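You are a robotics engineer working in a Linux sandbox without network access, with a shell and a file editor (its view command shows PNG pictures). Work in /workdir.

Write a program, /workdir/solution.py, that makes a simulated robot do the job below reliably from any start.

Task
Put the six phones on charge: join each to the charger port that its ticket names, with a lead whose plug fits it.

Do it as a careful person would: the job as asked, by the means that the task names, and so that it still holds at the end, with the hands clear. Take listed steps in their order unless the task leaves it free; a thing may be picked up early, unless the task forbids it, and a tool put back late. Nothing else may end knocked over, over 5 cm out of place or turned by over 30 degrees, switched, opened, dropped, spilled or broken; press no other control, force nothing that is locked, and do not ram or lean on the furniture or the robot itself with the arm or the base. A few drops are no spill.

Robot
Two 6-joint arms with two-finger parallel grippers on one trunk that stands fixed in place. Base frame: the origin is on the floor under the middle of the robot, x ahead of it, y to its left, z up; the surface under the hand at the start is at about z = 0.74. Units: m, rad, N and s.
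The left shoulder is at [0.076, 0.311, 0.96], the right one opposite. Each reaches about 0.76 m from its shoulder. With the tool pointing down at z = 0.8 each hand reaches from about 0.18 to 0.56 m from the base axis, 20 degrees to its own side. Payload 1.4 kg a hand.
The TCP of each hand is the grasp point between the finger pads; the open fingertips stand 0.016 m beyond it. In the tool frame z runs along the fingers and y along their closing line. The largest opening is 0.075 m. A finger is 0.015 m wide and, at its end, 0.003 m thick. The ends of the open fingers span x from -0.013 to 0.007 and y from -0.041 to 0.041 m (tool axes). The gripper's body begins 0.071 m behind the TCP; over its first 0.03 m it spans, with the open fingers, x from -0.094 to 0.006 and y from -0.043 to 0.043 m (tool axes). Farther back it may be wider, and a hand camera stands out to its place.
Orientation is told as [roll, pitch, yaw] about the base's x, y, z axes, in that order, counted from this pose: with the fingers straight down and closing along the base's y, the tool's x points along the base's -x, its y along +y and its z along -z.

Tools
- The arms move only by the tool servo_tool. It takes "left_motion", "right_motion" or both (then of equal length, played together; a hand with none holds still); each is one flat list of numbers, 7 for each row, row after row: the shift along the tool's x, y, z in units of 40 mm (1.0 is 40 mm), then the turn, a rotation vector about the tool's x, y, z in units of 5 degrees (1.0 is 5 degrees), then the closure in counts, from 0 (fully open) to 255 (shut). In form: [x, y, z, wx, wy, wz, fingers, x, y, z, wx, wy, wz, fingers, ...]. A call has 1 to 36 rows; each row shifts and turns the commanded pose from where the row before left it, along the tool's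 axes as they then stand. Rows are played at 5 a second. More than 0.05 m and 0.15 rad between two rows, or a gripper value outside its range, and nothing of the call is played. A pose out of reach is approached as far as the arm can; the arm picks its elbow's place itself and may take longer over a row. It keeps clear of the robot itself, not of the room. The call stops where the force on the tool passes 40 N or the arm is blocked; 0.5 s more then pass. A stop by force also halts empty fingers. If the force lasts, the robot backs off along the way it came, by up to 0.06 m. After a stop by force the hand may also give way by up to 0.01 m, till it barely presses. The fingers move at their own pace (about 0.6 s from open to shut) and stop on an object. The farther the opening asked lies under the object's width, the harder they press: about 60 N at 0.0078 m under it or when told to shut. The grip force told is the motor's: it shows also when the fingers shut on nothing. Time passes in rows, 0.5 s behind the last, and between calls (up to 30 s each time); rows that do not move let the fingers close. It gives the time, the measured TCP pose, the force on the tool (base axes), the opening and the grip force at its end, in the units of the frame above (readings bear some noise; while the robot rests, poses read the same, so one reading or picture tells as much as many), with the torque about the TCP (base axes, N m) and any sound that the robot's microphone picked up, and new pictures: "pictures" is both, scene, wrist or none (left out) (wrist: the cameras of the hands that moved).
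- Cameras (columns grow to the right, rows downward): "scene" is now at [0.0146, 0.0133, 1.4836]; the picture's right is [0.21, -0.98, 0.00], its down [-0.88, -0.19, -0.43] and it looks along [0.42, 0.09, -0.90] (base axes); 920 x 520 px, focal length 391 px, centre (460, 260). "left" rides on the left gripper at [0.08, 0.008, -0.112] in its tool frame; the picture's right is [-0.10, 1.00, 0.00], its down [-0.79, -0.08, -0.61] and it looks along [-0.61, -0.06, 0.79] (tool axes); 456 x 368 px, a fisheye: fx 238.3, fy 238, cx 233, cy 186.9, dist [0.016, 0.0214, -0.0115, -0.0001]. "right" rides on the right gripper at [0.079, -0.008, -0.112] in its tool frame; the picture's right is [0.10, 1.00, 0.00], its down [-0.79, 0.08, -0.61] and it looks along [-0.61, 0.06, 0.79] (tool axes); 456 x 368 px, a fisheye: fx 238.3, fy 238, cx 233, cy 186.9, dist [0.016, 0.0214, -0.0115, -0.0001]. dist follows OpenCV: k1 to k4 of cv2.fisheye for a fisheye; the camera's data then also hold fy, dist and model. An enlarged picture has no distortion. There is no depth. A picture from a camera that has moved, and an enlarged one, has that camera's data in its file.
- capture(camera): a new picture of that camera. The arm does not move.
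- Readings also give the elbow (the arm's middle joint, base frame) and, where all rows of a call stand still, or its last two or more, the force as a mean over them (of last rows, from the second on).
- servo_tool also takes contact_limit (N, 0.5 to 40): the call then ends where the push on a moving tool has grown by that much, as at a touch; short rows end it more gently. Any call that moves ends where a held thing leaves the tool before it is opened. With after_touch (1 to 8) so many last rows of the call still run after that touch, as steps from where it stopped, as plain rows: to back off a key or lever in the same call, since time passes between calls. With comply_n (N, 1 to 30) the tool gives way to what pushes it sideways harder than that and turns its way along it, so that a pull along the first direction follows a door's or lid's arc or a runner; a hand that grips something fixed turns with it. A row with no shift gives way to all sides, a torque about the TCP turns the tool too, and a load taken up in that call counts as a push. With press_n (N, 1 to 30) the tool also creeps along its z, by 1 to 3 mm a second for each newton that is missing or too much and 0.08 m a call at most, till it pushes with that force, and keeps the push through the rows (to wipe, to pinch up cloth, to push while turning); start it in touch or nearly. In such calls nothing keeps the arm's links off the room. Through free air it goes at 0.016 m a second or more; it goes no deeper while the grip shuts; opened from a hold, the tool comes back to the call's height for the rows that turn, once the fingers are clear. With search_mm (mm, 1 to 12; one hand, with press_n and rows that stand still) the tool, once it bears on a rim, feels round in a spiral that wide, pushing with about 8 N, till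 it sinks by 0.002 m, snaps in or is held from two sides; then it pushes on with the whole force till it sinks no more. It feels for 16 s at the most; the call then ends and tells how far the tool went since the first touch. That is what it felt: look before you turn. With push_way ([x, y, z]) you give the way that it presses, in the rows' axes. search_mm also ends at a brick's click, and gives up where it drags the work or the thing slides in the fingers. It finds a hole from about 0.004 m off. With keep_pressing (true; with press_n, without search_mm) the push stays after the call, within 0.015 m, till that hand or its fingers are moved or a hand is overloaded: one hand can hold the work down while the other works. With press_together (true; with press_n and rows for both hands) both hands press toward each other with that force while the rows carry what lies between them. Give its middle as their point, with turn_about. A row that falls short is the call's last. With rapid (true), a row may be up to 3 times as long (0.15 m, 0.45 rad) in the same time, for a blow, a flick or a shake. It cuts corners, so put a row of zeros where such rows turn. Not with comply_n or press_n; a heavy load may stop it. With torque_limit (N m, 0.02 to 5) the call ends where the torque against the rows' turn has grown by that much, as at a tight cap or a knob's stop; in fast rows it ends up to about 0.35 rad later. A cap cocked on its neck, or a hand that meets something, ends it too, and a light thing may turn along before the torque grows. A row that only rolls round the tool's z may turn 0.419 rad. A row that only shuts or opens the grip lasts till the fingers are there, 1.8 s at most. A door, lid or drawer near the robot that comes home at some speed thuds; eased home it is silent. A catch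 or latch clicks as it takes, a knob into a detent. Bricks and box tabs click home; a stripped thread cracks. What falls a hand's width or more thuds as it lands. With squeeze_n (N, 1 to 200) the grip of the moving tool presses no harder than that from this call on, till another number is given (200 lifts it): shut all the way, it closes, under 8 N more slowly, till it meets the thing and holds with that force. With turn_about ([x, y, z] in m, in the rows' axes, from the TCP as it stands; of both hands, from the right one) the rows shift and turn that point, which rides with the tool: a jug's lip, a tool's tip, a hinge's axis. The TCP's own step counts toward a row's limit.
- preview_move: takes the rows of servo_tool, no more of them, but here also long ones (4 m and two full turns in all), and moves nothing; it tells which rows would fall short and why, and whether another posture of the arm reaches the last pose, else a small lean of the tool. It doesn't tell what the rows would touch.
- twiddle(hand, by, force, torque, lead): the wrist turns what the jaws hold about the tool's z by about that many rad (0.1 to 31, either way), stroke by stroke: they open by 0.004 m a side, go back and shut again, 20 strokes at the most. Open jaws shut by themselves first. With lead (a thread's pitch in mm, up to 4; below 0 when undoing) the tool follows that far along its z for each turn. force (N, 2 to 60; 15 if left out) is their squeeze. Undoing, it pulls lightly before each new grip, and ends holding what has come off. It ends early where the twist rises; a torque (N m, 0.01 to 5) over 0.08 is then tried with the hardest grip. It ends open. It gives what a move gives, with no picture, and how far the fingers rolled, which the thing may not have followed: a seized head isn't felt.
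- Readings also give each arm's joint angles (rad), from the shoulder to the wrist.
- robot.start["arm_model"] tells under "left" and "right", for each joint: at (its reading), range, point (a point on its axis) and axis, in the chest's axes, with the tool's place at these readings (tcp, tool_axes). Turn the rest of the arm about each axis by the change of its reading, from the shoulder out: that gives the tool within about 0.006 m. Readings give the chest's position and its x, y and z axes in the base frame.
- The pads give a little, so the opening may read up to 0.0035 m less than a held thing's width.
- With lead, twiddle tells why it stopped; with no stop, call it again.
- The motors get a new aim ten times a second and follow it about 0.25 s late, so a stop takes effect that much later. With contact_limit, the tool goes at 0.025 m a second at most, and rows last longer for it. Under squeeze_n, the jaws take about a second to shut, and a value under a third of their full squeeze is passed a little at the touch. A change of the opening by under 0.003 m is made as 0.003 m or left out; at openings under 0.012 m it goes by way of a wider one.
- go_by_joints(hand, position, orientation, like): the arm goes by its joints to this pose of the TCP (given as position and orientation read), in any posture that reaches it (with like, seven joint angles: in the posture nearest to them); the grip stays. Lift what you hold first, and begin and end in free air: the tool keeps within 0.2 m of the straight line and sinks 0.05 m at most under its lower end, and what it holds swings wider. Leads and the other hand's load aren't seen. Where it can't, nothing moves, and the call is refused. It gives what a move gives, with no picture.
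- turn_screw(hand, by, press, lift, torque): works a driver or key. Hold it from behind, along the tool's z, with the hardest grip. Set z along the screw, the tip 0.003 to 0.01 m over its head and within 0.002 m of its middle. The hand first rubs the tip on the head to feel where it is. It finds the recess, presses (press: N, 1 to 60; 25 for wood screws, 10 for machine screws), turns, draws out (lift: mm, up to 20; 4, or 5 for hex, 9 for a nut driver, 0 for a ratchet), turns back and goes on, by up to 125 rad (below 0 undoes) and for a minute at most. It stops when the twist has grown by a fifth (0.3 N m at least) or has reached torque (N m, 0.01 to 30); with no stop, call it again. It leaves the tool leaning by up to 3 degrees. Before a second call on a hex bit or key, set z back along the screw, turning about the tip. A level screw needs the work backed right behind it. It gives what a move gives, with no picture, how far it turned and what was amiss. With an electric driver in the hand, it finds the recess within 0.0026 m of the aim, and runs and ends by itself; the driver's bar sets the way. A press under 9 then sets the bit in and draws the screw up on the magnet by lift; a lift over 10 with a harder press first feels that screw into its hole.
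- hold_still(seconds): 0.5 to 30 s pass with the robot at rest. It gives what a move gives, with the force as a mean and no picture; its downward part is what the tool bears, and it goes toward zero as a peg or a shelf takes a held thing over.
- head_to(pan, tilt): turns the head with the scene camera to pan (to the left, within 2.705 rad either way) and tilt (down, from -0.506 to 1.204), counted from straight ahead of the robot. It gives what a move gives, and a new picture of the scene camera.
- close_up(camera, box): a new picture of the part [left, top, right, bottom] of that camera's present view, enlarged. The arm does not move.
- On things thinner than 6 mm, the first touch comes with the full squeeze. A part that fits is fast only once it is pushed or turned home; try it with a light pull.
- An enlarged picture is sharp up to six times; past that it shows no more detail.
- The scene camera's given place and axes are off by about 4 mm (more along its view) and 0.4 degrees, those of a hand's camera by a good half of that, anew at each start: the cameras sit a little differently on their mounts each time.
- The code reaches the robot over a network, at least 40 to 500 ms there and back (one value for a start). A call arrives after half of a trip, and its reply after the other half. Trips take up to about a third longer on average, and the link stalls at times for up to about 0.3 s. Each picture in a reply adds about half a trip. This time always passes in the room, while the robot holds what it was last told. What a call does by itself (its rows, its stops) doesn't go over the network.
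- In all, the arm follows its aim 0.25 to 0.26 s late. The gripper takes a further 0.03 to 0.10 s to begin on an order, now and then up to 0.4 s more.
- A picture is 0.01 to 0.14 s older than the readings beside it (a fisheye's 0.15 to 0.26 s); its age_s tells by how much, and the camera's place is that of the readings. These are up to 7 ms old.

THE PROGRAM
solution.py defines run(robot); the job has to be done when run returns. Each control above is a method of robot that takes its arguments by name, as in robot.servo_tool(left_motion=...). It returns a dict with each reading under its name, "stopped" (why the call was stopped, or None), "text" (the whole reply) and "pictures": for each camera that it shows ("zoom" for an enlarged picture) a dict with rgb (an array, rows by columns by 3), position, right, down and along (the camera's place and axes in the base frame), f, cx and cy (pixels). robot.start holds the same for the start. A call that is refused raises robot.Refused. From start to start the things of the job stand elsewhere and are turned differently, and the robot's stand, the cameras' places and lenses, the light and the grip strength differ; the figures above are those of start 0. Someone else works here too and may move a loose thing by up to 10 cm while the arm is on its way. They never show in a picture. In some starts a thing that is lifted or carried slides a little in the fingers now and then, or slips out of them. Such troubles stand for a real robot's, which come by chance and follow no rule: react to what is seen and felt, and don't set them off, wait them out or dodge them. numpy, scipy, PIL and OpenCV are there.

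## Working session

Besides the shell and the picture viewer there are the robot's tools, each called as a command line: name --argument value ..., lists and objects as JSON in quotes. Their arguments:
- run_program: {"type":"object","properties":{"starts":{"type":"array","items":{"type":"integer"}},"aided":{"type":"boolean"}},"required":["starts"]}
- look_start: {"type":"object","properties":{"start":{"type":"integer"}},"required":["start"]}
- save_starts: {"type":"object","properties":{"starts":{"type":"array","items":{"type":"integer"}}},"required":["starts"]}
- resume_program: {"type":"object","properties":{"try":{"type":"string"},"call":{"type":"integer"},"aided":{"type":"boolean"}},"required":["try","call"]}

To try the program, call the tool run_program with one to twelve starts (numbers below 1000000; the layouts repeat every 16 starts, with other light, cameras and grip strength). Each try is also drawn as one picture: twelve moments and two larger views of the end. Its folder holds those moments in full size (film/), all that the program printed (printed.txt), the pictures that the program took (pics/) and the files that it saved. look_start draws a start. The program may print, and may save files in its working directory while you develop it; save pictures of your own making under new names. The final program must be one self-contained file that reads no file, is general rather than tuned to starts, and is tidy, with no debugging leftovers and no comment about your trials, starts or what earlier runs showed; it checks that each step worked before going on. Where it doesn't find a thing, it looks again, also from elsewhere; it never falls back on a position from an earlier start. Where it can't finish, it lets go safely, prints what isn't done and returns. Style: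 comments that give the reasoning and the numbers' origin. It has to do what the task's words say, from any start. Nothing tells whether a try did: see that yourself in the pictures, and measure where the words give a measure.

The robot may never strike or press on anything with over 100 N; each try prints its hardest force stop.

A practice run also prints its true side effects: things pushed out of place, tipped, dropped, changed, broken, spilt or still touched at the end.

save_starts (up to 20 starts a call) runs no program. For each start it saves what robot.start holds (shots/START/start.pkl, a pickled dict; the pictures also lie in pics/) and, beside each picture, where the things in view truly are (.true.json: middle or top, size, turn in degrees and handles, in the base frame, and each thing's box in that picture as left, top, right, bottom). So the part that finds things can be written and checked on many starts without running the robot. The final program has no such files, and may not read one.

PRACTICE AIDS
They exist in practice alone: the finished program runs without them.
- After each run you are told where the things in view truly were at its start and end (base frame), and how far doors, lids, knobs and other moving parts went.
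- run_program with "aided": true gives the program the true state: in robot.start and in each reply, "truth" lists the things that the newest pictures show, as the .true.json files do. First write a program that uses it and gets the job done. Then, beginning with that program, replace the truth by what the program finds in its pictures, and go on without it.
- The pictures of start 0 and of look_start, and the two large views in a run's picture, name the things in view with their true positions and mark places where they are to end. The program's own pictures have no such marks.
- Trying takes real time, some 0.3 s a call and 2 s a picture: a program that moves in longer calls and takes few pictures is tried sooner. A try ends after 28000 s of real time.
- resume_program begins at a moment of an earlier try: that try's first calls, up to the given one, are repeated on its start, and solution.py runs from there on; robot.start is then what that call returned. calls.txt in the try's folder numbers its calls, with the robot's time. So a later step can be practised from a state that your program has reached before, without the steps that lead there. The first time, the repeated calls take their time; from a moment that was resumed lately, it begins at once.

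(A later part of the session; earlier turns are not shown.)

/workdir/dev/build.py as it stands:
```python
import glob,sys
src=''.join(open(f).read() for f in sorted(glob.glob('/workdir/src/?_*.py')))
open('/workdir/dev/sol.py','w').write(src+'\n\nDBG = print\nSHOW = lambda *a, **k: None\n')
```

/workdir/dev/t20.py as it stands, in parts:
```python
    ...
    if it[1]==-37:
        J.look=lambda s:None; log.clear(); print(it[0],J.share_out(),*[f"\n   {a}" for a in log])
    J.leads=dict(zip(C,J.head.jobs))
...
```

```bash
cd /workdir && cat src/c_scene.py src/d_plugs.py
```

```text
# ---------------------------------------------------------------- the head camera

MAT_IN_BASE = 740.0  # the task gives the height of the surface


def best_match(image, template):
    """Score and middle (row, column) of the place where a template fits an image best."""
    score = cv2.matchTemplate(image, template.astype(np.float32), cv2.TM_CCOEFF_NORMED)
    at = np.unravel_index(score.argmax(), score.shape)
    return score[at], np.array(at) + (np.array(template.shape) - 1) / 2


def find_charger(view):
    """Pose of the station in the base frame, from the white top with its six black plates."""
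    step = 2.0
    plan = lattice(np.arange(-10, 75, step), np.arange(-116, 117, step), CHARGER_TOP)
    template = (plan[..., 0] > -30) & (np.abs(plan[..., 1]) < CHARGER_HALF)
    on_plate = np.abs(plan[..., 1] % PORT_PITCH - PORT_PITCH / 2) < NUMBER_HALF[1]
    template = template * (1 - 0.7 * (on_plate & (np.abs(plan[..., 0] - NUMBER_X) < NUMBER_HALF[0])))
    field = lattice(np.arange(-450, 450, step), np.arange(-550, 550, step), CHARGER_TOP)
    found = []
    for yaw in np.arange(-30, 31, 2) * DEG:
        frame = rigid((500, 0, MAT_IN_BASE)) @ turned(Z, yaw)
        score, at = best_match(flatten([view], carry(frame, field)).mean(2), template)
        found.append((score, frame @ rigid(field[0, 0] + np.r_[at * step, 0] - plan.mean((0, 1)))))
    score, pose = max(found, key=lambda pair: pair[0])
    return pose if score > 0.55 else None


def glyph(image):
    """The largest bright blot of a grey image, cut out and scaled to a common size."""
    labels, _ = ndimage.label(image > (np.percentile(image, 5) + np.percentile(image, 95)) / 2)
    largest = 1 + np.bincount(labels.ravel())[1:].argmax()
    rows, columns = ndimage.find_objects(labels)[largest - 1]
    middle, half = (columns.start + columns.stop - 1) / 2, (rows.stop - rows.start) * 0.35
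    grid = lattice(np.linspace(rows.start, rows.stop - 1, 40), np.linspace(middle - half, middle + half, 28), 0)
    shape = cv2.GaussianBlur(sample((labels == largest).astype(np.float32), grid[..., 1::-1]), (0, 0), 1.0)
    shape -= shape.mean()
    return shape.ravel() / np.linalg.norm(shape)


class Head:
    """The scene camera: surveys the station once and shows the mat whenever it is asked to."""

    def __init__(self, robot):
        self.robot = robot
        self.station = Station()
        self.overview = None
        self.correction = np.eye(4)  # from the base frame, as this camera has it, to the station frame
        self.jobs = []               # (a phone's port, the charger port that its ticket names)

    def zoom(self, point, width):
        """An enlarged picture that is about so many mm wide at a point."""
        self.overview.pose = self.correction @ self.overview.told
        size = self.overview.size
        half = np.maximum(width / 2 * self.overview.f / carry(inverse(self.overview.pose), point)[2], size[0] / 12)
        half = half * size / size[0]
        middle = np.clip(self.overview.project(point), half, size - half)
        box = [int(v) for v in np.r_[middle - half, middle + half]]
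        return View(self.robot.close_up(camera="scene", box=box)["pictures"]["zoom"], self.correction)

    def survey(self):
        """Find the charger, the phones and their ports, and read the tickets."""
        for pan, tilt in ((0.0, 0.95), (0.0, 0.85), (0.25, 0.95), (-0.25, 0.95), (0.0, 1.1)):
            self.overview = View(self.robot.head_to(pan=pan, tilt=tilt)["pictures"]["scene"])
            pose = find_charger(self.overview)
            if pose is None:
                continue
            self.station, self.correction = Station(), inverse(pose)
            self.register(self.zoom((20, 0, 40), 300), spread((6, 6, 6), (0.5, 0.5, 2)))
            views = [self.zoom((40, y, 40), 360) for y in (270, 0, -270)]
            self.find_phones(views)
            if len(self.station.phones) == 6 and self.read_tickets(views):
                return True
        return False

    def register(self, view, doubt):
        _, count, _ = self.station.locate(view, doubt)
        if count > 100:
            self.correction = view.pose @ inverse(view.told)

    def find_phones(self, views):
        """Each yellow ticket marks a phone; its port is in the end face, in line with the ticket."""
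        plan = lattice(np.arange(10, 130, 0.5), np.arange(-440, 440, 0.5), PHONE_TOP)
        image = flatten(views, plan)
        yellow = image[..., :2].min(2) - image[..., 2]
        labels, _ = ndimage.label(ndimage.binary_fill_holes(yellow > 0.5 * np.percentile(yellow, 97)))
        for rows, columns in reversed(sorted(ndimage.find_objects(labels), key=lambda box: box[1].start)):
            patch = plan[rows, columns].reshape(-1, 3)
            if np.abs(np.ptp(patch, axis=0)[:2] / 2 - TICKET_HALF).max() > 2.5:
                continue
            ticket = patch.mean(0)
            view = max(views, key=lambda v: -abs(v.project(ticket)[0] - v.size[0] / 2))
            port = self.find_port(view, ticket[1], len(self.station.phones) + 1)
            edges = panel_edges(ticket, X * TICKET_HALF[0], Y * TICKET_HALF[1], -1)
            shift = fit_edges(view, inverse(view.pose), edges, spread((2, 2, 0.01), 0.001), (1.5, 0.7))[0]
            self.station.phones.append(port)
            self.station.tickets.append(ticket + shift[:3])

    @staticmethod
    def find_port(view, y, number):
        """A dark opening in a light rim: flat for a small plug, round for a pin."""
        step = 0.2
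        face = lattice(0, np.arange(-12, 12.1, step), np.arange(-6, 6.1, step))
        image = flatten([view], face + (0, y, PORT_HEIGHT)).min(2)
        near = np.abs(lattice(0, np.arange(-7, 7.1, step), np.arange(-3.6, 3.7, step))[..., 1:])
        outside = {"small": (near - OPENING["small"]).max(2), "pin": np.linalg.norm(near, axis=2) - OPENING["pin"][0]}
        matches = {kind: best_match(image, ndimage.gaussian_filter((gap > 0) * (0.4 + 0.6 * (gap < 0.7)), 2))
                   for kind, gap in outside.items()}
        kind = max(matches, key=lambda k: matches[k][0])
        return Port(f"phone {number} from the left", kind, y + face[0, 0, 1] + matches[kind][1][0] * step)

    def read_tickets(self, views):
        """The tickets are in the type of the charger's own numbers, which so serve as patterns."""
        numbers = [glyph(flatten(views, lattice(np.arange(15, -15, -0.3), np.arange(12, -12, -0.3), 0)
                                 + (NUMBER_X, port.place[1], CHARGER_TOP)).mean(2)) for port in self.station.charger]
        written = [glyph(-flatten(views, lattice(np.arange(10, -19.5, -0.3), np.arange(14, -14, -0.3), 0)
                                  + ticket).mean(2)) for ticket in self.station.tickets]
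        likeness = np.array(written) @ np.array(numbers).T
        phones, ports = linear_sum_assignment(-likeness)
        self.jobs = [(self.station.phones[i], self.station.charger[j]) for i, j in zip(phones, ports)]
        return likeness[phones, ports].min() > 0.6


# ---------------------------------------------------------------- plugs and leads

class Shape:
    """A kind of plug. Its frame has the origin in the middle of the body's front face, which
    rests on the port when the plug is home, x along the metal tip and y across the flats."""

    def __init__(self, length, width, height, tip, tip_width, tip_height):
        self.length, self.width, self.height, self.tip = length, width, height, tip
        self.middle = np.array([-length / 2, 0, 0])
        self.body = np.vstack([self.ring(x, width - 2 * bevel, height - 2 * bevel, 0.3 * height - bevel)
                               for x, bevel in ((0, 0.75), (-0.75, 0), (0.75 - length, 0), (-length, 0.75))])
        self.metal = np.vstack([self.ring(x, tip_width, tip_height * taper, 0.2) for x, taper in
                                ((0, 1), (tip - 2, 1), (tip, 0.4))])
        self.hull = corners((-length - 4, 1), (-width / 2 - 2, width / 2 + 2), (-height / 2 - 2, height / 2 + 2))
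        # The edges between the rear face and the top and sides, as in panel_edges, and those faces' normals.
        faces = [(Z, height, Y, width), (Y, width, Z, height), (-Y, width, Z, height)]
        self.creases = np.array([[*(X * (0.75 - length) + up * depth / 2 + along * part * (span / 2 - 0.3 * height)),
                                  *-X, *along, 1, *up]
                                 for up, depth, along, span in faces for part in np.linspace(-1, 1, 16)])
        self.sleeve = np.vstack([self.ring(-length, 6, 6, 3), self.ring(-length - 14, 4, 4, 2)])

    @staticmethod
    def ring(x, width, height, radius):
        """A cross-section with rounded corners."""
        angles = (np.arange(24) + 0.5) * np.pi / 12
        way = np.c_[np.cos(angles), np.sin(angles)]
        return np.c_[np.full(24, x), np.sign(way) * (width / 2 - radius, height / 2 - radius) + way * radius]


SHAPES = {  # measured from pictures
    "wide": Shape(28.0, 16.0, 9.0, 9.0, 12.0, 4.8),
    "small": Shape(24.0, 12.1, 7.7, 6.0, 8.0, 2.6),
    "pin": Shape(24.0, 8.4, 8.5, 14.0, 3.0, 3.0),
}

# The leads' colours as multiples of the mat's, which takes out the light and the camera's cast.
COLOURS = {
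    "black": (0.48, 0.46, 0.45), "white": (1.80, 1.78, 1.72), "teal": (0.50, 1.14, 1.10),
    "pink": (1.72, 1.02, 1.22), "brown": (0.97, 0.71, 0.53), "yellow": (1.70, 1.42, 0.45),
}
OPPONENTS = np.array([1, -0.5 + 0.866j, -0.5 - 0.866j])  # rgb to a plane with grey at 0 and hue as angle


def ramp(value, low, high):
    return np.clip((value - low) / (high - low), 0, 1)


def likeness(rgb, colour):
    """How much pixels, given as multiples of the mat's colour, look like a lead (0 to 1)."""
    light = rgb.mean(-1)
    tint = rgb @ OPPONENTS / (light + 0.1)
    if colour == "black":
        return ramp(light, 0.72, 0.58) * ramp(np.abs(tint), 0.35, 0.22)
    if colour == "white":
        return ramp(light, 1.15, 1.35) * ramp(np.abs(tint), 0.3, 0.2)
    own = np.array(COLOURS[colour])
    tint = tint / (own @ OPPONENTS / (own.mean() + 0.1))
    return ramp(np.abs(tint), 0.3, 0.6) * ramp(np.abs(np.angle(tint)), 17 * DEG, 10 * DEG)


def contrast(rgb, colour):
    """A sum of the channels that is high on a lead; being linear, it keeps blurred edges in place."""
    if colour in ("black", "white"):
        return rgb.mean(-1) * (1 if colour == "white" else -1)
    own = np.array(COLOURS[colour]) @ OPPONENTS
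    return (rgb @ OPPONENTS / own).real


def silhouette(view, pose, points):
    """Samples half a millimetre apart on the outline of a convex solid: the points, in the
    solid's frame, and their outward normals in the picture."""
    seen = carry(pose, points)
    pixels = view.pixels(seen)
    hull = cv2.convexHull(pixels.astype(np.float32), returnPoints=False).ravel()
    hull = np.r_[hull, hull[0]]
    sides = np.diff(pixels[hull], axis=0)
    way = np.r_[0, np.cumsum(np.linalg.norm(sides, axis=1))]
    at = np.arange(0, way[-1], 0.5 * view.f / seen[0, 2])
    normals = sides[np.searchsorted(way, at, "right") - 1][:, ::-1] * (1, -1)
    samples = np.column_stack([np.interp(at, way, points[hull, k]) for k in range(3)])
    return samples, normals / np.linalg.norm(normals, axis=1, keepdims=True)


def fit_plug(view, mat, colour, kind, guess, doubt, reaches, hidden=(), shaded=False):
    """Fit a plug's body to its outline; poses are in the station frame. Returns the pose, its
    covariance and the share of the outline that agrees. Where the hand shades the plug's top, the
    crease between that and the light rear face is fitted too; it tells pitch from distance."""
    rgb, mask, shape = view.rgb / mat, view.cover(hidden), SHAPES[kind]

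    def outline(pose):
        points, normals = silhouette(view, pose, shape.body)
        pixels = view.pixels(carry(pose, points))
        sleeve = cv2.convexHull(view.pixels(carry(pose, shape.sleeve)).astype(np.float32))
        keep = view.inside(pixels, 3) & (sample(mask, pixels[None])[0] == 0)
        keep &= [cv2.pointPolygonTest(sleeve, pixel, False) < 0 for pixel in pixels]
        crease = shape.creases[shaded & (shape.creases[:, 10:] @ guess[2, :3] > 0.6)]
        return (np.vstack([points[keep], crease[:, :3]]),
                np.vstack([normals[keep], edge_normals(view, pose, crease)[1]]),
                np.r_[np.ones(keep.sum(), bool), np.zeros(len(crease), bool)])

    def find(pixels, normals, outside, reach):
        line = profiles(rgb, pixels, normals, reach + 4)
        slope = -ndimage.gaussian_filter1d(contrast(line, colour), 1.0, order=1)
        inner, outer = np.roll(line, 3, 1), np.roll(line, -3, 1)
        light, grey = inner.mean(-1), np.abs(inner @ OPPONENTS) < 0.3 * inner.mean(-1)
        if colour == "white":  # shade dims it to the mat's grey, and gloss lifts black nearly as far
            fits = grey & (light > 0.6)
        elif colour == "black":
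            fits = grey & (light < 0.9) & (light < 0.88 * outer.mean(-1))
        else:
            fits = (likeness(inner, colour) > 0.4) & (contrast(outer, colour) < 0.6 * contrast(inner, colour))
        rise = ndimage.gaussian_filter1d(np.log(line.mean(-1) + 0.2), 1.0, order=1)
        rise *= (likeness(inner, colour) > 0.4) | grey & (colour in ("black", "white"))
        return np.where(outside, steepest(slope, fits & (slope > 0.015), reach), steepest(rise, rise > 0.012, reach))

    change, left, points, agree = fit_pose(view, inverse(view.pose) @ guess, doubt, outline, find, reaches, 0.5)
    SHOW('plug', view, guess @ motion(change), points, agree)
    return guess @ motion(change), left, agree.mean() if len(agree) else 0.0


def template(kind, yaw):
    """What a plug that lies on the mat looks like in a plan of 1 mm cells, about its body's middle:
    the lead's colour on the body and the sleeve, and none in a band around the body."""
    shape = SHAPES[kind]
    x, y, _ = np.moveaxis(carry(turned(Z, -yaw), lattice(np.arange(-36, 37), np.arange(-36, 37), 0)), -1, 0)
    beyond = np.maximum(np.abs(x) - shape.length / 2 - 1, np.abs(y) - shape.width / 2)
    body = beyond < -0.5
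    sleeve = (x < -shape.length / 2 - 3) & (x > -shape.length / 2 - 19) & (np.abs(y) < 1.6)
    band = (beyond > 2) & (beyond < 5) & ((x > 0) | (np.abs(y) > 4.5))
    return (0.8 * body / body.sum() + 0.2 * sleeve / sleeve.sum() - 1.2 * band / band.sum()).astype(np.float32)


def plug_candidates(mask, kind):
    """Places in a plan where the body of such a plug may lie: (score, row, column, yaw), best first."""
    thick = cv2.distanceTransform((cv2.blur(mask, (3, 3)) > 0.5).astype(np.uint8), cv2.DIST_L2, 5) > 2.9
    padded, found = np.pad(mask, 50), []
    yaws = np.arange(-180, 180, 7.5) * DEG
    templates = [template(kind, yaw) for yaw in yaws]
    for rows, columns in ndimage.find_objects(ndimage.label(ndimage.binary_dilation(thick, iterations=3))[0]):
        window = padded[rows.start + 10:rows.stop + 90, columns.start + 10:columns.stop + 90]
        score = np.array([cv2.matchTemplate(window, pattern, cv2.TM_CCORR) for pattern in templates])
        top = score.max(0)
        for row, column in zip(*np.nonzero((top == ndimage.maximum_filter(top, 13)) & (top > 0.35))):
            found.append((top[row, column], rows.start + row - 4, columns.start + column - 4,
                          yaws[score[:, row, column].argmax()]))
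    return sorted(found, reverse=True)
```

```bash
cd /workdir && cat src/e_arm.py src/f_table.py
```

```text
# ---------------------------------------------------------------- the arms

JOINTS = [0, 1, 3, 4, 5, 6]  # the third entry of the readings is no joint
FINGERS_DOWN = np.diag([-1.0, 1, -1])
# How far friction and sag leave each joint behind its command, going up and going down (rad).
LAG_UP = np.array([0.0065, 0.019, 0.011, 0.017, 0.012, 0.009])
LAG_DOWN = np.array([0.005, 0.027, 0.014, 0.014, 0.012, 0.008])
STIFFNESS = 1000 * np.array([80, 80, 80, 10, 10, 10.0])  # of the joints' servos, measured (N mm/rad)
FULL_OPENING = 75.0
FINGERTIP = np.array([5.8, 0, 16.0])  # the fingers end at their rear edge (tool frame)
# A finger is a wedge with a flat back at x = 6.5: its front edge and its thickness at four levels of z.
FINGER = np.array([(1, 3.6, 16), (-22, 8.5, -3), (-30, 13, -14), (-85, 45, -70)])
# What sets the true hand off the read one: the joints' zeros and scales, their play, the arm's foot
# and the camera's mount. The spreads add up to the millimetres and degrees that the task states.
ZERO, SCALE, PLAY, FOOT, MOUNT = (slice(k, k + 6) for k in range(0, 30, 6))
ERROR_SPREAD = np.r_[np.array([0.6, 0.9, 0.9, 2.2, 2.0, 3.0]) * DEG, [0.015] * 6, [0.002] * 3, [0.003] * 3,
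                     [7.0] * 3, [1.0 * DEG] * 3, [2.3] * 3, [0.25 * DEG] * 3]
MIDDLE_POSTURE = np.array([0, 0.9, 1.6, 0.5, 1.57, 0])


def hand_pose(point, yaw, tilt):
    """A tool pose with the fingers tilted forward from straight down, then turned about the vertical."""
    return rigid(point) @ turned(Z, yaw) @ turned(Y, -tilt) @ rigid(turn=FINGERS_DOWN)


def clearance(tool, opening, points):
    """How far points stay outside the two fingers and the gap between them."""
    x, y, z = carry(inverse(tool), points).T
    front, thick = (np.interp(-z, -FINGER[:, 2], FINGER[:, k]) for k in (0, 1))
    return np.max([front - x, x - 6.5, np.abs(y) - opening / 2 - thick, z - 16], axis=0).min(initial=np.inf)


class Chain:
    """An arm's kinematics in the base frame, as its readings have them."""

    def __init__(self, start, side):
        model = start["arm_model"][side]
        chest = rigid(1000 * np.array(start["chest position"]),
                      Rotation.from_matrix(np.transpose(start["chest axes"])).as_matrix())
        axes = np.array(model["axis"])[JOINTS] @ chest[:3, :3].T
        self.axes = axes / np.linalg.norm(axes, axis=1, keepdims=True)
        self.points = carry(chest, 1000 * np.array(model["point"])[JOINTS])
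        self.rest = np.array(model["at"])[JOINTS]
        self.limits = np.array(model["range"])[JOINTS]
        self.tool = chest @ rigid(1000 * np.array(model["tcp"]),
                                  Rotation.from_matrix(np.transpose(model["tool_axes"])).as_matrix())

    def forward(self, joints):
        """The tool's pose and its Jacobian."""
        pose, axes, points = np.eye(4), [], []
        turns = Rotation.from_rotvec(self.axes * (joints - self.rest)[:, None]).as_matrix()
        for axis, point, turn in zip(self.axes, self.points, turns):
            axes.append(pose[:3, :3] @ axis)
            points.append(carry(pose, point))
            pose = pose @ rigid(point - turn @ point, turn)
        pose = pose @ self.tool
        return pose, np.vstack([np.cross(axes, pose[:3, 3] - np.array(points)).T, np.transpose(axes)])

    def solve(self, goal, joints):
        """The joints nearest to the given ones that put the tool at the goal, or None."""
        for _ in range(25):
            pose, jacobian = self.forward(joints)
            error = np.r_[goal[:3, 3] - pose[:3, 3], as_six(goal @ inverse(pose))[3:]]
            step = np.linalg.lstsq(jacobian, error, rcond=None)[0]
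            if np.abs(step).max() < 1e-6:
                return joints
            joints = np.clip(joints + step * min(1, 0.4 / np.abs(step).max()), *self.limits.T)
        return None


class Arm:
    """One arm, moved in the station frame. A Kalman filter learns from every picture of the station
    how the true hand differs from the read one; moves lead the goal by the joints' known lag."""

    def __init__(self, robot, side):
        self.robot, self.side = robot, side
        self.sign = 1 if side == "left" else -1
        self.chain = Chain(robot.start, side)
        self.foot = np.eye(4)  # the base frame in the station frame
        self.errors, self.doubt = np.zeros(30), np.diag(ERROR_SPREAD ** 2)
        self.joints = self.chain.rest
        self.read(robot.start)
        self.command = self.reading
        self.closure = 0.0
        self.heard = set()
        self.lens = robot.start["pictures"][side]
        self.mount = inverse(self.reading) @ camera_pose(self.lens)

    def read(self, reply):
        turn = Rotation.from_euler("xyz", reply[self.side + "_orientation"]).as_matrix() @ FINGERS_DOWN
        self.opening = 1000 * reply[self.side + "_grip_width"]
        self.follow(rigid(1000 * np.array(reply[self.side + "_position"]), turn),
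                    np.array(reply[self.side + "_joint angles"])[JOINTS])

    def follow(self, reading, roughly):
        self.reading = reading
        joints = self.chain.solve(reading, roughly)  # the pose is told more finely than the angles
        joints = roughly if joints is None else joints
        # What a picture showed of a joint's play fades as that joint moves on.
        fade = np.ones(30)
        fade[PLAY] = np.exp(-np.abs(joints - self.joints) / 0.015)
        self.errors = self.errors * fade
        self.doubt = self.doubt * np.outer(fade, fade) + np.diag((1 - fade ** 2) * ERROR_SPREAD ** 2)
        self.joints = joints

    def base(self, errors):
        shoulder = self.chain.points[0]
        return self.foot @ rigid(shoulder) @ motion(errors[FOOT]) @ rigid(-shoulder)

    def true_pose(self, errors):
        joints = self.joints + errors[ZERO] + errors[PLAY] + errors[SCALE] * (self.joints - MIDDLE_POSTURE)
        return self.base(errors) @ self.chain.forward(joints)[0]

    @property
    def pose(self):
        return self.true_pose(self.errors)

    def joints_for(self, goal, near=None):
        """The readings at which the true tool is at a goal, or None if it is out of reach."""
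        errors = self.errors
        joints = self.chain.solve(inverse(self.base(errors)) @ goal, MIDDLE_POSTURE if near is None else near)
        if joints is None:
            return None
        return (joints - errors[ZERO] - errors[PLAY] + errors[SCALE] * MIDDLE_POSTURE) / (1 + errors[SCALE])

    def reaches(self, goal, bend=0.5):
        """Whether the goal leaves every joint room to correct and to push, and the elbow bent by so much."""
        joints = self.joints_for(goal)
        return joints is not None and joints[2] > bend and np.abs(joints - self.chain.limits.T).min() > 0.12

    def play(self, commands, hold=1):
        """Run through commanded poses (base frame). Returns whether no stop ended it."""
        rows = []
        for command in commands:
            six = as_six(inverse(self.command) @ command)
            count = int(max(np.linalg.norm(six[:3]) / 48, np.linalg.norm(six[3:]) / 0.145)) + 1  # a row's limits
            for k in range(count, 0, -1):
                following = between(self.command, command, 1 / k)
                six = as_six(inverse(self.command) @ following)
                rows.append([*(six[:3] / 40), *(six[3:] / (5 * DEG)), self.closure])
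                self.command = following
        rows += [[0] * 6 + [self.closure]] * hold
        for k in range(0, len(rows), 36):
            reply = self.robot.servo_tool(**{self.side + "_motion": np.ravel(rows[k:k + 36]).astype(float).tolist()})
            self.read(reply)
            self.heard |= {sound for sound in ("snap", "pop") if sound in str(reply.get("heard"))}
            if reply.get("heard"): DBG('heard', reply["heard"])
            if reply["stopped"]:
                DBG('stopped:', reply["stopped"])
                self.command = self.reading  # a stop drops what was commanded
                return False
        return True

    def lead(self, joints, travel):
        """The joint commands that leave the arm at `joints` after this travel."""
        way = np.clip(travel / 0.003, -1, 1)
        return joints + (LAG_UP - LAG_DOWN) / 2 + way * (LAG_UP + LAG_DOWN) / 2

    def move(self, *goals, speed=30.0, hold=3):
        """Take the true tool through the goals along straight lines, at about so many mm a row.
        It slows down towards the end, as the links ring after a sudden stop."""
        commands, pose, joints = [], self.pose, self.joints
        for goal in goals:
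            six = as_six(inverse(pose) @ goal)
            count = int(max(np.linalg.norm(six[:3]) / speed, np.linalg.norm(six[3:]) / 0.11)) + 1
            parts = np.arange(1, count + 1) / count
            if goal is goals[-1]:
                parts = np.r_[parts[:-1], 1 - np.array([0.5, 0.2, 0.05, 0]) / count]
            for part, share in zip(parts, np.diff(parts, prepend=0)):
                following = self.joints_for(between(pose, goal, part), joints)
                if following is None:
                    raise Setback("out of reach")
                commands.append(self.chain.forward(self.lead(following, (following - joints) / share))[0])
                joints = following
            pose = goal
        if not self.play(commands, hold):
            raise Setback("the arm was stopped")

    def press(self, goal, point, forces, towards=None, hold=0):
        """Lean on something at a point of the tool with one force after the other. Each joint is
        commanded past the goal by what its soft servo needs for its share of the force, and by its
        lag on the way from the present pose to the goal, or on to another pose."""
        joints, aim = (self.joints_for(pose, self.joints) for pose in (goal, goal if towards is None else towards))
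        if joints is None or aim is None:
            raise Setback("out of reach")
        pose, jacobian = self.chain.forward(joints)
        loads = np.asarray(forces) @ self.foot[:3, :3]
        torques = np.hstack([loads, np.cross(pose[:3, :3] @ point, loads)]) @ jacobian
        led = self.lead(joints, aim - self.joints)
        return self.play([self.chain.forward(led + torque / STIFFNESS)[0] for torque in torques], hold)

    def grip(self, opening):
        self.closure = float(np.clip(255 * (1 - opening / FULL_OPENING), 0, 255))
        self.play([], hold=2)

    def jump(self, pose):
        """Go to a pose in free air (base frame). Unlike rows, this sets the command outright."""
        angles = Rotation.from_matrix(pose[:3, :3] @ FINGERS_DOWN).as_euler("xyz")
        joints = self.chain.solve(pose, MIDDLE_POSTURE)
        joints = self.joints if joints is None else joints
        try:
            reply = self.robot.go_by_joints(hand=self.side, position=(pose[:3, 3] / 1000).tolist(),
                                            orientation=angles.tolist(), like=np.insert(joints, 2, 0).tolist())
        except self.robot.Refused as refusal:
            DBG('NOTE refused', refusal)
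            self.play([pose], hold=2)
            return
        self.read(reply)
        if reply["stopped"] or reply.get("heard"): DBG('stopped:', reply["stopped"], reply.get("heard"))
        self.command = self.reading if reply["stopped"] else pose

    def park(self):
        """High and to the side, where the head camera sees past the arm."""
        self.jump(hand_pose((250, 500 * self.sign, 1000), 0, 0))

    def camera(self, errors):
        return self.true_pose(errors) @ self.mount @ motion(errors[MOUNT])

    def look(self, point, width):
        """An enlarged picture from the hand's camera that is about so many mm wide at a point."""
        seen = carry(inverse(self.camera(self.errors)), point)
        lens, size = self.lens, np.array(self.lens["rgb"].shape[1::-1])
        angle = np.arctan2(np.linalg.norm(seen[:2]), seen[2])
        radius = lens["f"] * angle * (1 + np.dot(lens["dist"], angle ** np.arange(2, 10, 2)))
        middle = (lens["cx"], lens["cy"]) + radius * seen[:2] / np.linalg.norm(seen[:2])
        half = np.clip(lens["f"] * np.arctan(width / 2 / np.linalg.norm(seen)), size[0] / 12, size[1] / 2)
        middle = np.clip(middle, half, size - half)
        reply = self.robot.close_up(camera=self.side, box=[int(v) for v in np.r_[middle - half, middle + half]])
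        view = View(reply["pictures"]["zoom"])
        self.follow(view.told @ inverse(self.mount), self.joints)
        view.pose = self.camera(self.errors)
        return view

    def fingers(self, spare=0.5):
        """Convex solids that hold the two fingers, with so many mm to spare (station frame)."""
        pose, solids = self.pose, []
        for sign in (1, -1):
            levels = [corners((front, 6.5), sign * (self.opening / 2 + np.array([0.5 - spare, thick + spare])), [z])
                      for front, thick, z in FINGER + np.outer((1, 0, 0, 0), Z * spare)]
            solids += [carry(pose, np.vstack(levels[k:k + 2])) for k in range(3)]
        return solids

    def locate(self, view, station, hidden=(), least=25):
        """Correct the arm's model by the station's edges in a picture just taken."""
        before = self.camera(self.errors)
        slopes = np.transpose([as_six(self.camera(self.errors + step) @ inverse(before)) / 1e-5
                               for step in 1e-5 * np.eye(30)])
        doubt = slopes @ self.doubt @ slopes.T
        left, count, share = station.locate(view, doubt, self.fingers(0.5 if self.doubt[MOUNT, MOUNT][0, 0] < 1 else 4) + list(hidden))
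        good = count >= least and share > 0.4
        if good:
            gain = self.doubt @ slopes.T @ np.linalg.inv(doubt)
            for _ in range(3):  # the first corrections are too large to be linear
                self.errors = self.errors + gain @ as_six(view.pose @ inverse(self.camera(self.errors)))
            self.doubt = self.doubt - gain @ (doubt - left) @ gain.T
        view.pose = self.camera(self.errors)
        SHOW('locate', self, view, station, hidden, before, doubt, count, share)
        return good

    def find_fingertips(self, view):
        """Correct the camera's mount by where the dark fingertips end before a light ground."""
        misses, slopes = [], []
        for sign in (1, -1):
            tip = FINGERTIP + Y * sign * (self.opening / 2 + 2.15)
            down = np.cross(Y, tip - self.mount[:3, 3])
            down /= np.linalg.norm(down)
            grid = lattice(np.arange(-14, 9, 0.1), np.arange(-11, 11, 0.1), 0)
            points = tip + grid[..., :1] * down + grid[..., 1:2] * Y
            grey = flatten([view], carry(self.pose, points)).mean(2)
            dark = cv2.morphologyEx((grey < np.percentile(grey, [3, 70]).mean()).astype(np.uint8),
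                                    cv2.MORPH_OPEN, np.ones((12, 12)))
            labels, _ = ndimage.label(dark)
            if not labels[0].any():
                return False
            rows, columns = np.nonzero(labels == np.bincount(labels[0])[1:].argmax() + 1)
            end = columns[rows > rows.max() - 10]
            SHOW('image', 'tip', np.dstack([grey] * 3) + 40 * (labels > 0)[..., None] * X)
            if rows.max() > len(grey) - 10 or not 20 < np.ptp(end) < 60:  # the end is 3 mm thick
                return False
            found = points[rows.max(), int(end.mean())]
            for way in (down, Y):
                across = np.cross(np.cross(tip - self.mount[:3, 3], way), tip - self.mount[:3, 3])
                across /= np.linalg.norm(across)
                misses.append(across @ (tip - found))
                lever, across = carry(inverse(self.mount), tip), across @ self.mount[:3, :3]
                slopes.append(np.r_[np.zeros(MOUNT.start), across, np.cross(lever, across)])
        slopes = np.array(slopes)
        gain = self.doubt @ slopes.T @ np.linalg.inv(slopes @ self.doubt @ slopes.T + 0.15 ** 2 * np.eye(4))
        self.errors, self.doubt = self.errors + gain @ misses, self.doubt - gain @ slopes @ self.doubt
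        DBG('tips', self.side, np.array(misses), 'mount', self.errors[MOUNT][:3], self.errors[MOUNT][3:] / DEG)
        return True


# ---------------------------------------------------------------- what lies on the mat

GRIP_AT = 0.65  # where the fingertips take a plug's body, as a share of its length from the front


class Plug:
    def __init__(self, colour, kind, pose, quality=0.0):
        self.colour, self.kind, self.shape, self.pose = colour, kind, SHAPES[kind], pose
        self.quality = quality  # of the sighting: 1.5 for a plug in plain view, under 1 for a mere stretch of cord

    @property
    def middle(self):
        return carry(self.pose, self.shape.middle)

    def __str__(self):
        return f"{self.colour} {self.kind} plug"

    def footing(self):
        """The place on the mat where the fingertips are to close on it, with its heading."""
        spot = carry(self.pose, -GRIP_AT * self.shape.length * X)
        return rigid(spot * (1, 1, 0)) @ turned(Z, heading(self.pose))


class Table:
    """The mat as the head camera sees it now: a plan of 1 mm cells with a mask for each lead."""

    PLAN = lattice(np.arange(-404.0, -4), np.arange(-560.0, 560), 5)

    def __init__(self, views, station):
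        self.views, self.station = views, station
        self.eye = views[0].pose[:3, 3]
        image = flatten(views, self.PLAN)
        usual = np.median(image[200:, 200:-200][image[200:, 200:-200].any(2)], axis=0)
        # The table's wooden edge has the colour of a lead: keep to the hull of the mat's largest patch.
        ratio = image / usual
        plain = (np.abs(ratio @ OPPONENTS) < 0.13 * ratio.mean(2)) & (np.abs(ratio.mean(2) - 1) < 0.35)
        plain = cv2.morphologyEx(plain.astype(np.uint8), cv2.MORPH_OPEN, np.ones((5, 5)))
        labels, _ = ndimage.label(cv2.morphologyEx(plain, cv2.MORPH_CLOSE, np.ones((9, 9))))
        patch = (labels == np.bincount(labels.ravel())[1:].argmax() + 1).astype(np.uint8)
        ground = cv2.fillConvexPoly(patch, cv2.convexHull(cv2.findNonZero(patch)), 1) * image.any(2)
        # The light is uneven, so the mat's colour is taken locally, as the median over 6 cm.
        coarse = np.where((ground * plain)[..., None], image, usual)[2::4, 2::4].astype(np.uint8)
        self.mat = cv2.resize(cv2.blur(cv2.medianBlur(coarse, 15).astype(np.float32), (5, 5)), ground.shape[::-1])
        # Along the station's foot runs a band of shade, which is not to be taken for the black lead.
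        band = (image / self.mat)[-40:].mean(2)
        self.mat[-40:] *= np.clip(ndimage.median_filter(band, (1, 81)), 0.55, 1)[..., None]
        self.masks = {colour: (likeness(image / self.mat, colour) * ground).astype(np.float32) for colour in COLOURS}
        for port in station.phones:  # the cradles are as dark as a lead
            self.masks["black"][(self.PLAN[..., 0] > -13) & (np.abs(self.PLAN[..., 1] - port.place[1]) < 55)] = 0
        for port in station.filled():
            self.masks[port.colour] *= 1 - self.hidden_by(carry(rigid(port.place), SHAPES[port.kind].hull))
        self.covered = np.max(list(self.masks.values()), axis=0)
        self.cords = {colour: self.points(colour) for colour in COLOURS}

    def at_height(self, points, heights):
        """Points moved along the head camera's lines of sight."""
        return self.eye + (points - self.eye) * ((heights - self.eye[2]) / (points[..., 2] - self.eye[2]))[..., None]

    def cells(self, points):
        """Column and row at which the plan shows points."""
        return (self.at_height(points, self.PLAN[0, 0, 2]) - self.PLAN[0, 0])[..., 1::-1]

    def hidden_by(self, solid):
        mask = np.zeros(self.PLAN.shape[:2], np.uint8)
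        return cv2.fillConvexPoly(mask, cv2.convexHull(self.cells(solid).round().astype(np.int32)), 1)

    def tidied(self, colour):
        """A lead's mask without specks."""
        mask = self.masks[colour] > 0.5
        if colour == "black":  # so are the shadows at the foot of the station and of the other leads
            others = np.max([self.masks[other] for other in COLOURS if other != colour], axis=0) > 0.5
            mask &= ~ndimage.binary_dilation(others, np.ones((9, 9))) & (self.PLAN[..., 0] < -24)
        labels, _ = ndimage.label(ndimage.binary_opening(mask, np.ones((2, 2))))
        return (labels > 0) & (np.bincount(labels.ravel())[labels] > 30)

    def points(self, colour):
        """Points 2 mm apart all over a lead. From a port its cord hangs out some 15 cm before it meets the mat."""
        points = self.PLAN[::2, ::2][self.tidied(colour)[::2, ::2]]
        ports = [port.place for port in self.station.filled() if port.colour == colour]
        if not ports:
            return points
        distance = np.linalg.norm((points[:, None] - ports)[..., :2], axis=2).min(1)
        return self.at_height(points, np.interp(distance, (45, 160), (PORT_HEIGHT, 5)))

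    def fit(self, colour, kind, guess, doubt, reaches):
        middle = carry(guess, SHAPES[kind].middle)
        view = max(self.views, key=lambda v: np.minimum(v.project(middle), v.size - v.project(middle)).min())
        mat = sample(self.mat, self.cells(middle)[None, None])[0, 0]
        pose, _, share = fit_plug(view, mat, colour, kind, guess, doubt, reaches)
        return Plug(colour, kind, pose, share)

    def sightings(self, colour, kind):
        """Where such a plug may lie, the best first."""
        shape, found = SHAPES[kind], []
        for score, row, column, yaw in plug_candidates(self.masks[colour], kind)[:6]:
            lying = rigid(self.at_height(self.PLAN[row, column], shape.height / 2)) @ turned(Z, yaw)
            fits = [self.fit(colour, kind, lying @ rigid(X * shift - shape.middle),
                             spread((3, 1.5, 0.3), (3, 2, 6)), (3, 2, 1, 1)) for shift in (-4, 0, 4)]
            found.append(max(fits, key=lambda plug: plug.quality))
            cord = self.cord_behind(found[-1])[3:15]
            trails = sum(sample(self.masks[colour], self.cells(place[None, None, :3, 3] + 2 * Z))[0, 0] for place in cord)
            found[-1].quality += 0.5 * score - 0.3 * ramp(trails, 5, 0)
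        return sorted(found, key=lambda plug: -plug.quality)

    def at_port(self, port, colour):
        """The plug that sits or hangs in a port."""
        fits = [self.fit(colour, port.kind, rigid(port.place - X * out), spread((2.5, 0.3, 0.2), (1, 1, 4)), (3, 2, 1, 1))
                for out in (0, 4, 8)]
        return max(fits, key=lambda plug: plug.quality)

    def hangs_from(self, port):
        """Whether the lead that was plugged into a port still comes out of it, in whatever direction."""
        behind, aside, _ = (port.place - self.cords[port.colour]).T
        DBG('hangs', np.sum((behind < 60) & (np.abs(aside) < 5 + 0.3 * behind)))
        return np.sum((behind < 60) & (np.abs(aside) < 5 + 0.3 * behind)) > 6

    def cord_behind(self, plug):
        """Places 4 mm apart along the cord behind a plug, each heading for the plug. The cord is
        followed through stretches where other leads cover it."""
        support = np.maximum(self.masks[plug.colour], 0.4 * self.covered)
        place, places = plug.footing() @ rigid(X * (GRIP_AT - 1) * plug.shape.length), []
        ahead = np.outer(-np.arange(2, 15), X) + 2 * Z
        for _ in range(50):
            ways = [place @ turned(Z, angle) for angle in np.array([0, -6, 6, -12, 12, -20, 20, -28, 28]) * DEG]
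            scores = sample(support, self.cells(np.array([carry(way, ahead) for way in ways]))).mean(1)
            if scores.max() < 0.3 or not -390 < place[0, 3] < -12:
                break
            place = ways[np.argmax(scores - 0.01 * np.arange(len(ways)))] @ rigid(-4 * X)
            places.append(place)
        return places

    def lying_on(self, plug):
        """The colours of the other leads that cross on top of a plug's cord."""
        line = np.array([carry(place, [(0, 0, 2), (2, 0, 2)]) for place in self.cord_behind(plug)] + [[plug.middle] * 2])
        return {colour for colour, mask in self.masks.items()
                if colour != plug.colour and np.sum(sample(mask, self.cells(line)) > 0.7) > 0}

    def clutter(self, plug, cord):
        """Points of all leads, as if lying on the mat, but for those of a plug and the cord behind it."""
        own = self.cords[plug.colour]
        beyond = np.abs(carry(inverse(plug.pose), self.at_height(own, np.full(len(own), 5))) - plug.shape.middle)
        apart = (beyond[:, 0] > plug.shape.length / 2 + 8) | (beyond[:, 1] > plug.shape.width / 2 + 5)
        for place in cord:
            apart &= np.linalg.norm((own - place[:3, 3])[:, :2], axis=1) > 6.5
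        others = [points for colour, points in self.cords.items() if colour != plug.colour]
        return np.vstack([own[apart]] + others) * (1, 1, 0) + 3 * Z

    def clear_spots(self, colour, y):
        """Places on the mat for a plug, those first that are free of other leads and near to y."""
        taken = np.max([mask for other, mask in self.masks.items() if other != colour], axis=0) > 0.5
        room = cv2.distanceTransform((~taken).astype(np.uint8), cv2.DIST_L2, 5)
        spots = lattice(np.arange(-200, -99, 10), y + np.arange(-90, 91, 10), 0).reshape(-1, 3)
        worth = np.minimum(sample(room, self.cells(spots)[None])[0], 30) - 0.1 * np.linalg.norm(spots - (-120, y, 0), axis=1)
        return spots[np.argsort(-worth)]
```

```bash
cd /workdir && python3 dev/build.py && sed -i 's/J.look=lambda s:None/J.look=lambda:None/' dev/t20.py && timeout 500 python3 dev/t20.py 2>&1 | cut -c1-220 | tail -50
```

```text
0 296 1s hang 16 [] next yellow wide plug  tea/w:3,0,7 pin/w:0,0,-18 yel/w:0,0,-22 bro/w:-6,22,7
0 333 1s hang 15 ['askewphone 4 from the left'] next pink wide plug  tea/w:3,0,7 pin/w:0,0,-18 bro/w:0,34,-2
0 353 1s hang 21 ['askewcharger port 1'] next pink wide plug  tea/w:3,0,7 pin/w:0,0,-19 bro/w:0,34,-2
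0 373 1s hang 21 ['askewcharger port 1'] next pink wide plug  tea/w:3,0,7 pin/w:0,0,-19 bro/w:0,35,-2
0 430 0s hang 17 ['askewcharger port 1'] next pink wide plug  tea/w:18,0,6 pin/w:0,24,-19 bro/w:0,35,-2
0 467 0s hang 16 ['askewcharger port 1'] next pink wide plug  pin/w:0,33,-26 bro/w:0,35,-2
1 9 2s hang -1 [] next teal small plug  tea/s:-3,9,7
1 37 2s hang -1 [] next teal small plug  tea/s:-3,9,7
1 57 2s hang -1 [] next teal small plug  tea/s:-3,10,6
1 94 2s hang 28 [] next yellow small plug  tea/s:-3,10,6
1 131 2s hang 20 [] next white small plug  tea/s:-6,10,7
1 151 2s hang 20 [] next white small plug  tea/s:-6,10,7
1 188 2s hang 20 [] next white small plug  tea/s:-6,10,7
1 223 1s hang 17 [] next white small plug  tea/s:-6,11,7
1 243 1s hang 17 [] next white small plug  tea/s:-6,11,7
1 280 1s hang 17 [] next black wide plug  tea/s:-6,11,7 bro/w:0,8,7
1 300 1s hang 17 [] next black wide plug  tea/s:-3,9,7 bro/w:0,8,7
2 9 2s hang -1 [] next pink wide plug  yel/w:0,35,-2
2 37 2s hang -1 [] next pink wide plug  yel/w:3,30,-2
2 94 2s hang 31 [] next teal wide plug  bla/w:21,0,2 yel/w:3,30,-2
2 131 2s hang 31 [] next pink wide plug  bla/w:21,0,2 yel/w:3,30,-2
2 168 2s hang 16 [] next white small plug  bla/w:21,0,2 pin/w:0,6,7 yel/w:3,30,-2
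2 205 2s hang 15 [] next pink wide plug  bla/w:21,0,2 yel/w:3,30,-2
2 225 2s hang 18 [] next pink wide plug  bla/w:21,0,2 yel/w:3,30,-2
2 262 2s hang 19 [] next pink wide plug  bla/w:21,0,2 yel/w:18,0,7 yel/s:3,25,-2
2 270 2s hang 18 [] next pink wide plug  bla/w:21,0,2 yel/w:18,0,7 yel/s:3,25,-2
2 307 2s hang 18 [] next pink wide plug  bla/w:21,0,2 bro/w:0,0,-10
2 327 2s hang 18 [] next pink wide plug  bla/w:21,0,2 bro/w:0,0,-11
2 364 2s hang 19 [] next pink wide plug  bla/w:-9,30,7 bla/p:-3,25,7 bro/w:0,0,-11
2 401 2s hang 21 [] next pink wide plug  bla/w:-6,30,5 bla/p:-3,25,7 bro/w:0,0,-14
2 421 2s hang 21 [] next pink wide plug  bla/w:-9,30,7 bla/p:-3,25,7 bro/w:0,0,-16
2 441 2s hang 19 [] next pink wide plug  bla/w:-9,30,7 bla/p:-3,25,7 bro/w:0,0,-16
2 478 1s hang 0 ['lostphone 1 from the left'] next teal small plug  tea/s:15,0,6 bro/w:0,0,-16
2 556 1s hang 0 ['lostphone 1 from the left'] next teal small plug  tea/s:15,0,5 bro/w:0,0,-16
3 9 3s hang -1 [] next white wide plug 
3 37 3s hang -1 [] next white wide plug 
3 74 2s hang 27 [] next white wide plug  pin/s:3,0,6 bro/w:0,32,-2
3 111 2s hang 25 [] next pink small plug  bro/w:-18,0,2 bro/p:21,0,6
3 148 2s hang 24 [] next pink small plug  bro/w:3,0,6
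3 185 2s hang 18 [] next pink small plug  pin/s:0,28,-2 bro/w:3,0,-1
3 222 2s hang 20 [] next pink small plug  pin/s:0,28,-2 bro/w:3,0,-1
3 259 1s hang 20 [] next pink small plug  pin/s:0,29,-2 bro/w:0,34,-2
3 296 1s hang 20 [] next pink small plug  pin/s:0,28,-2 bro/w:0,33,-2
3 316 1s hang 19 [] next pink small plug  pin/s:-42,66,1 bro/w:3,31,-2
3 353 1s hang 20 [] next pink small plug  pin/s:-42,65,1 bro/w:0,34,-2
3 410 1s hang 20 [] next pink small plug  pin/s:-42,66,1 bro/w:3,31,-2
3 467 1s hang 17 [] next pink small plug  pin/s:-42,65,1 bro/w:3,31,-2
3 569 1s hang 18 [] next pink small plug  pin/s:-30,46,0 bro/w:-33,20,3
3 589 1s hang 18 [] next pink small plug  pin/s:6,14,-1 bro/w:0,7,7
3 646 0s hang 18 [] next brown wide plug  bro/w:0,34,-2
```

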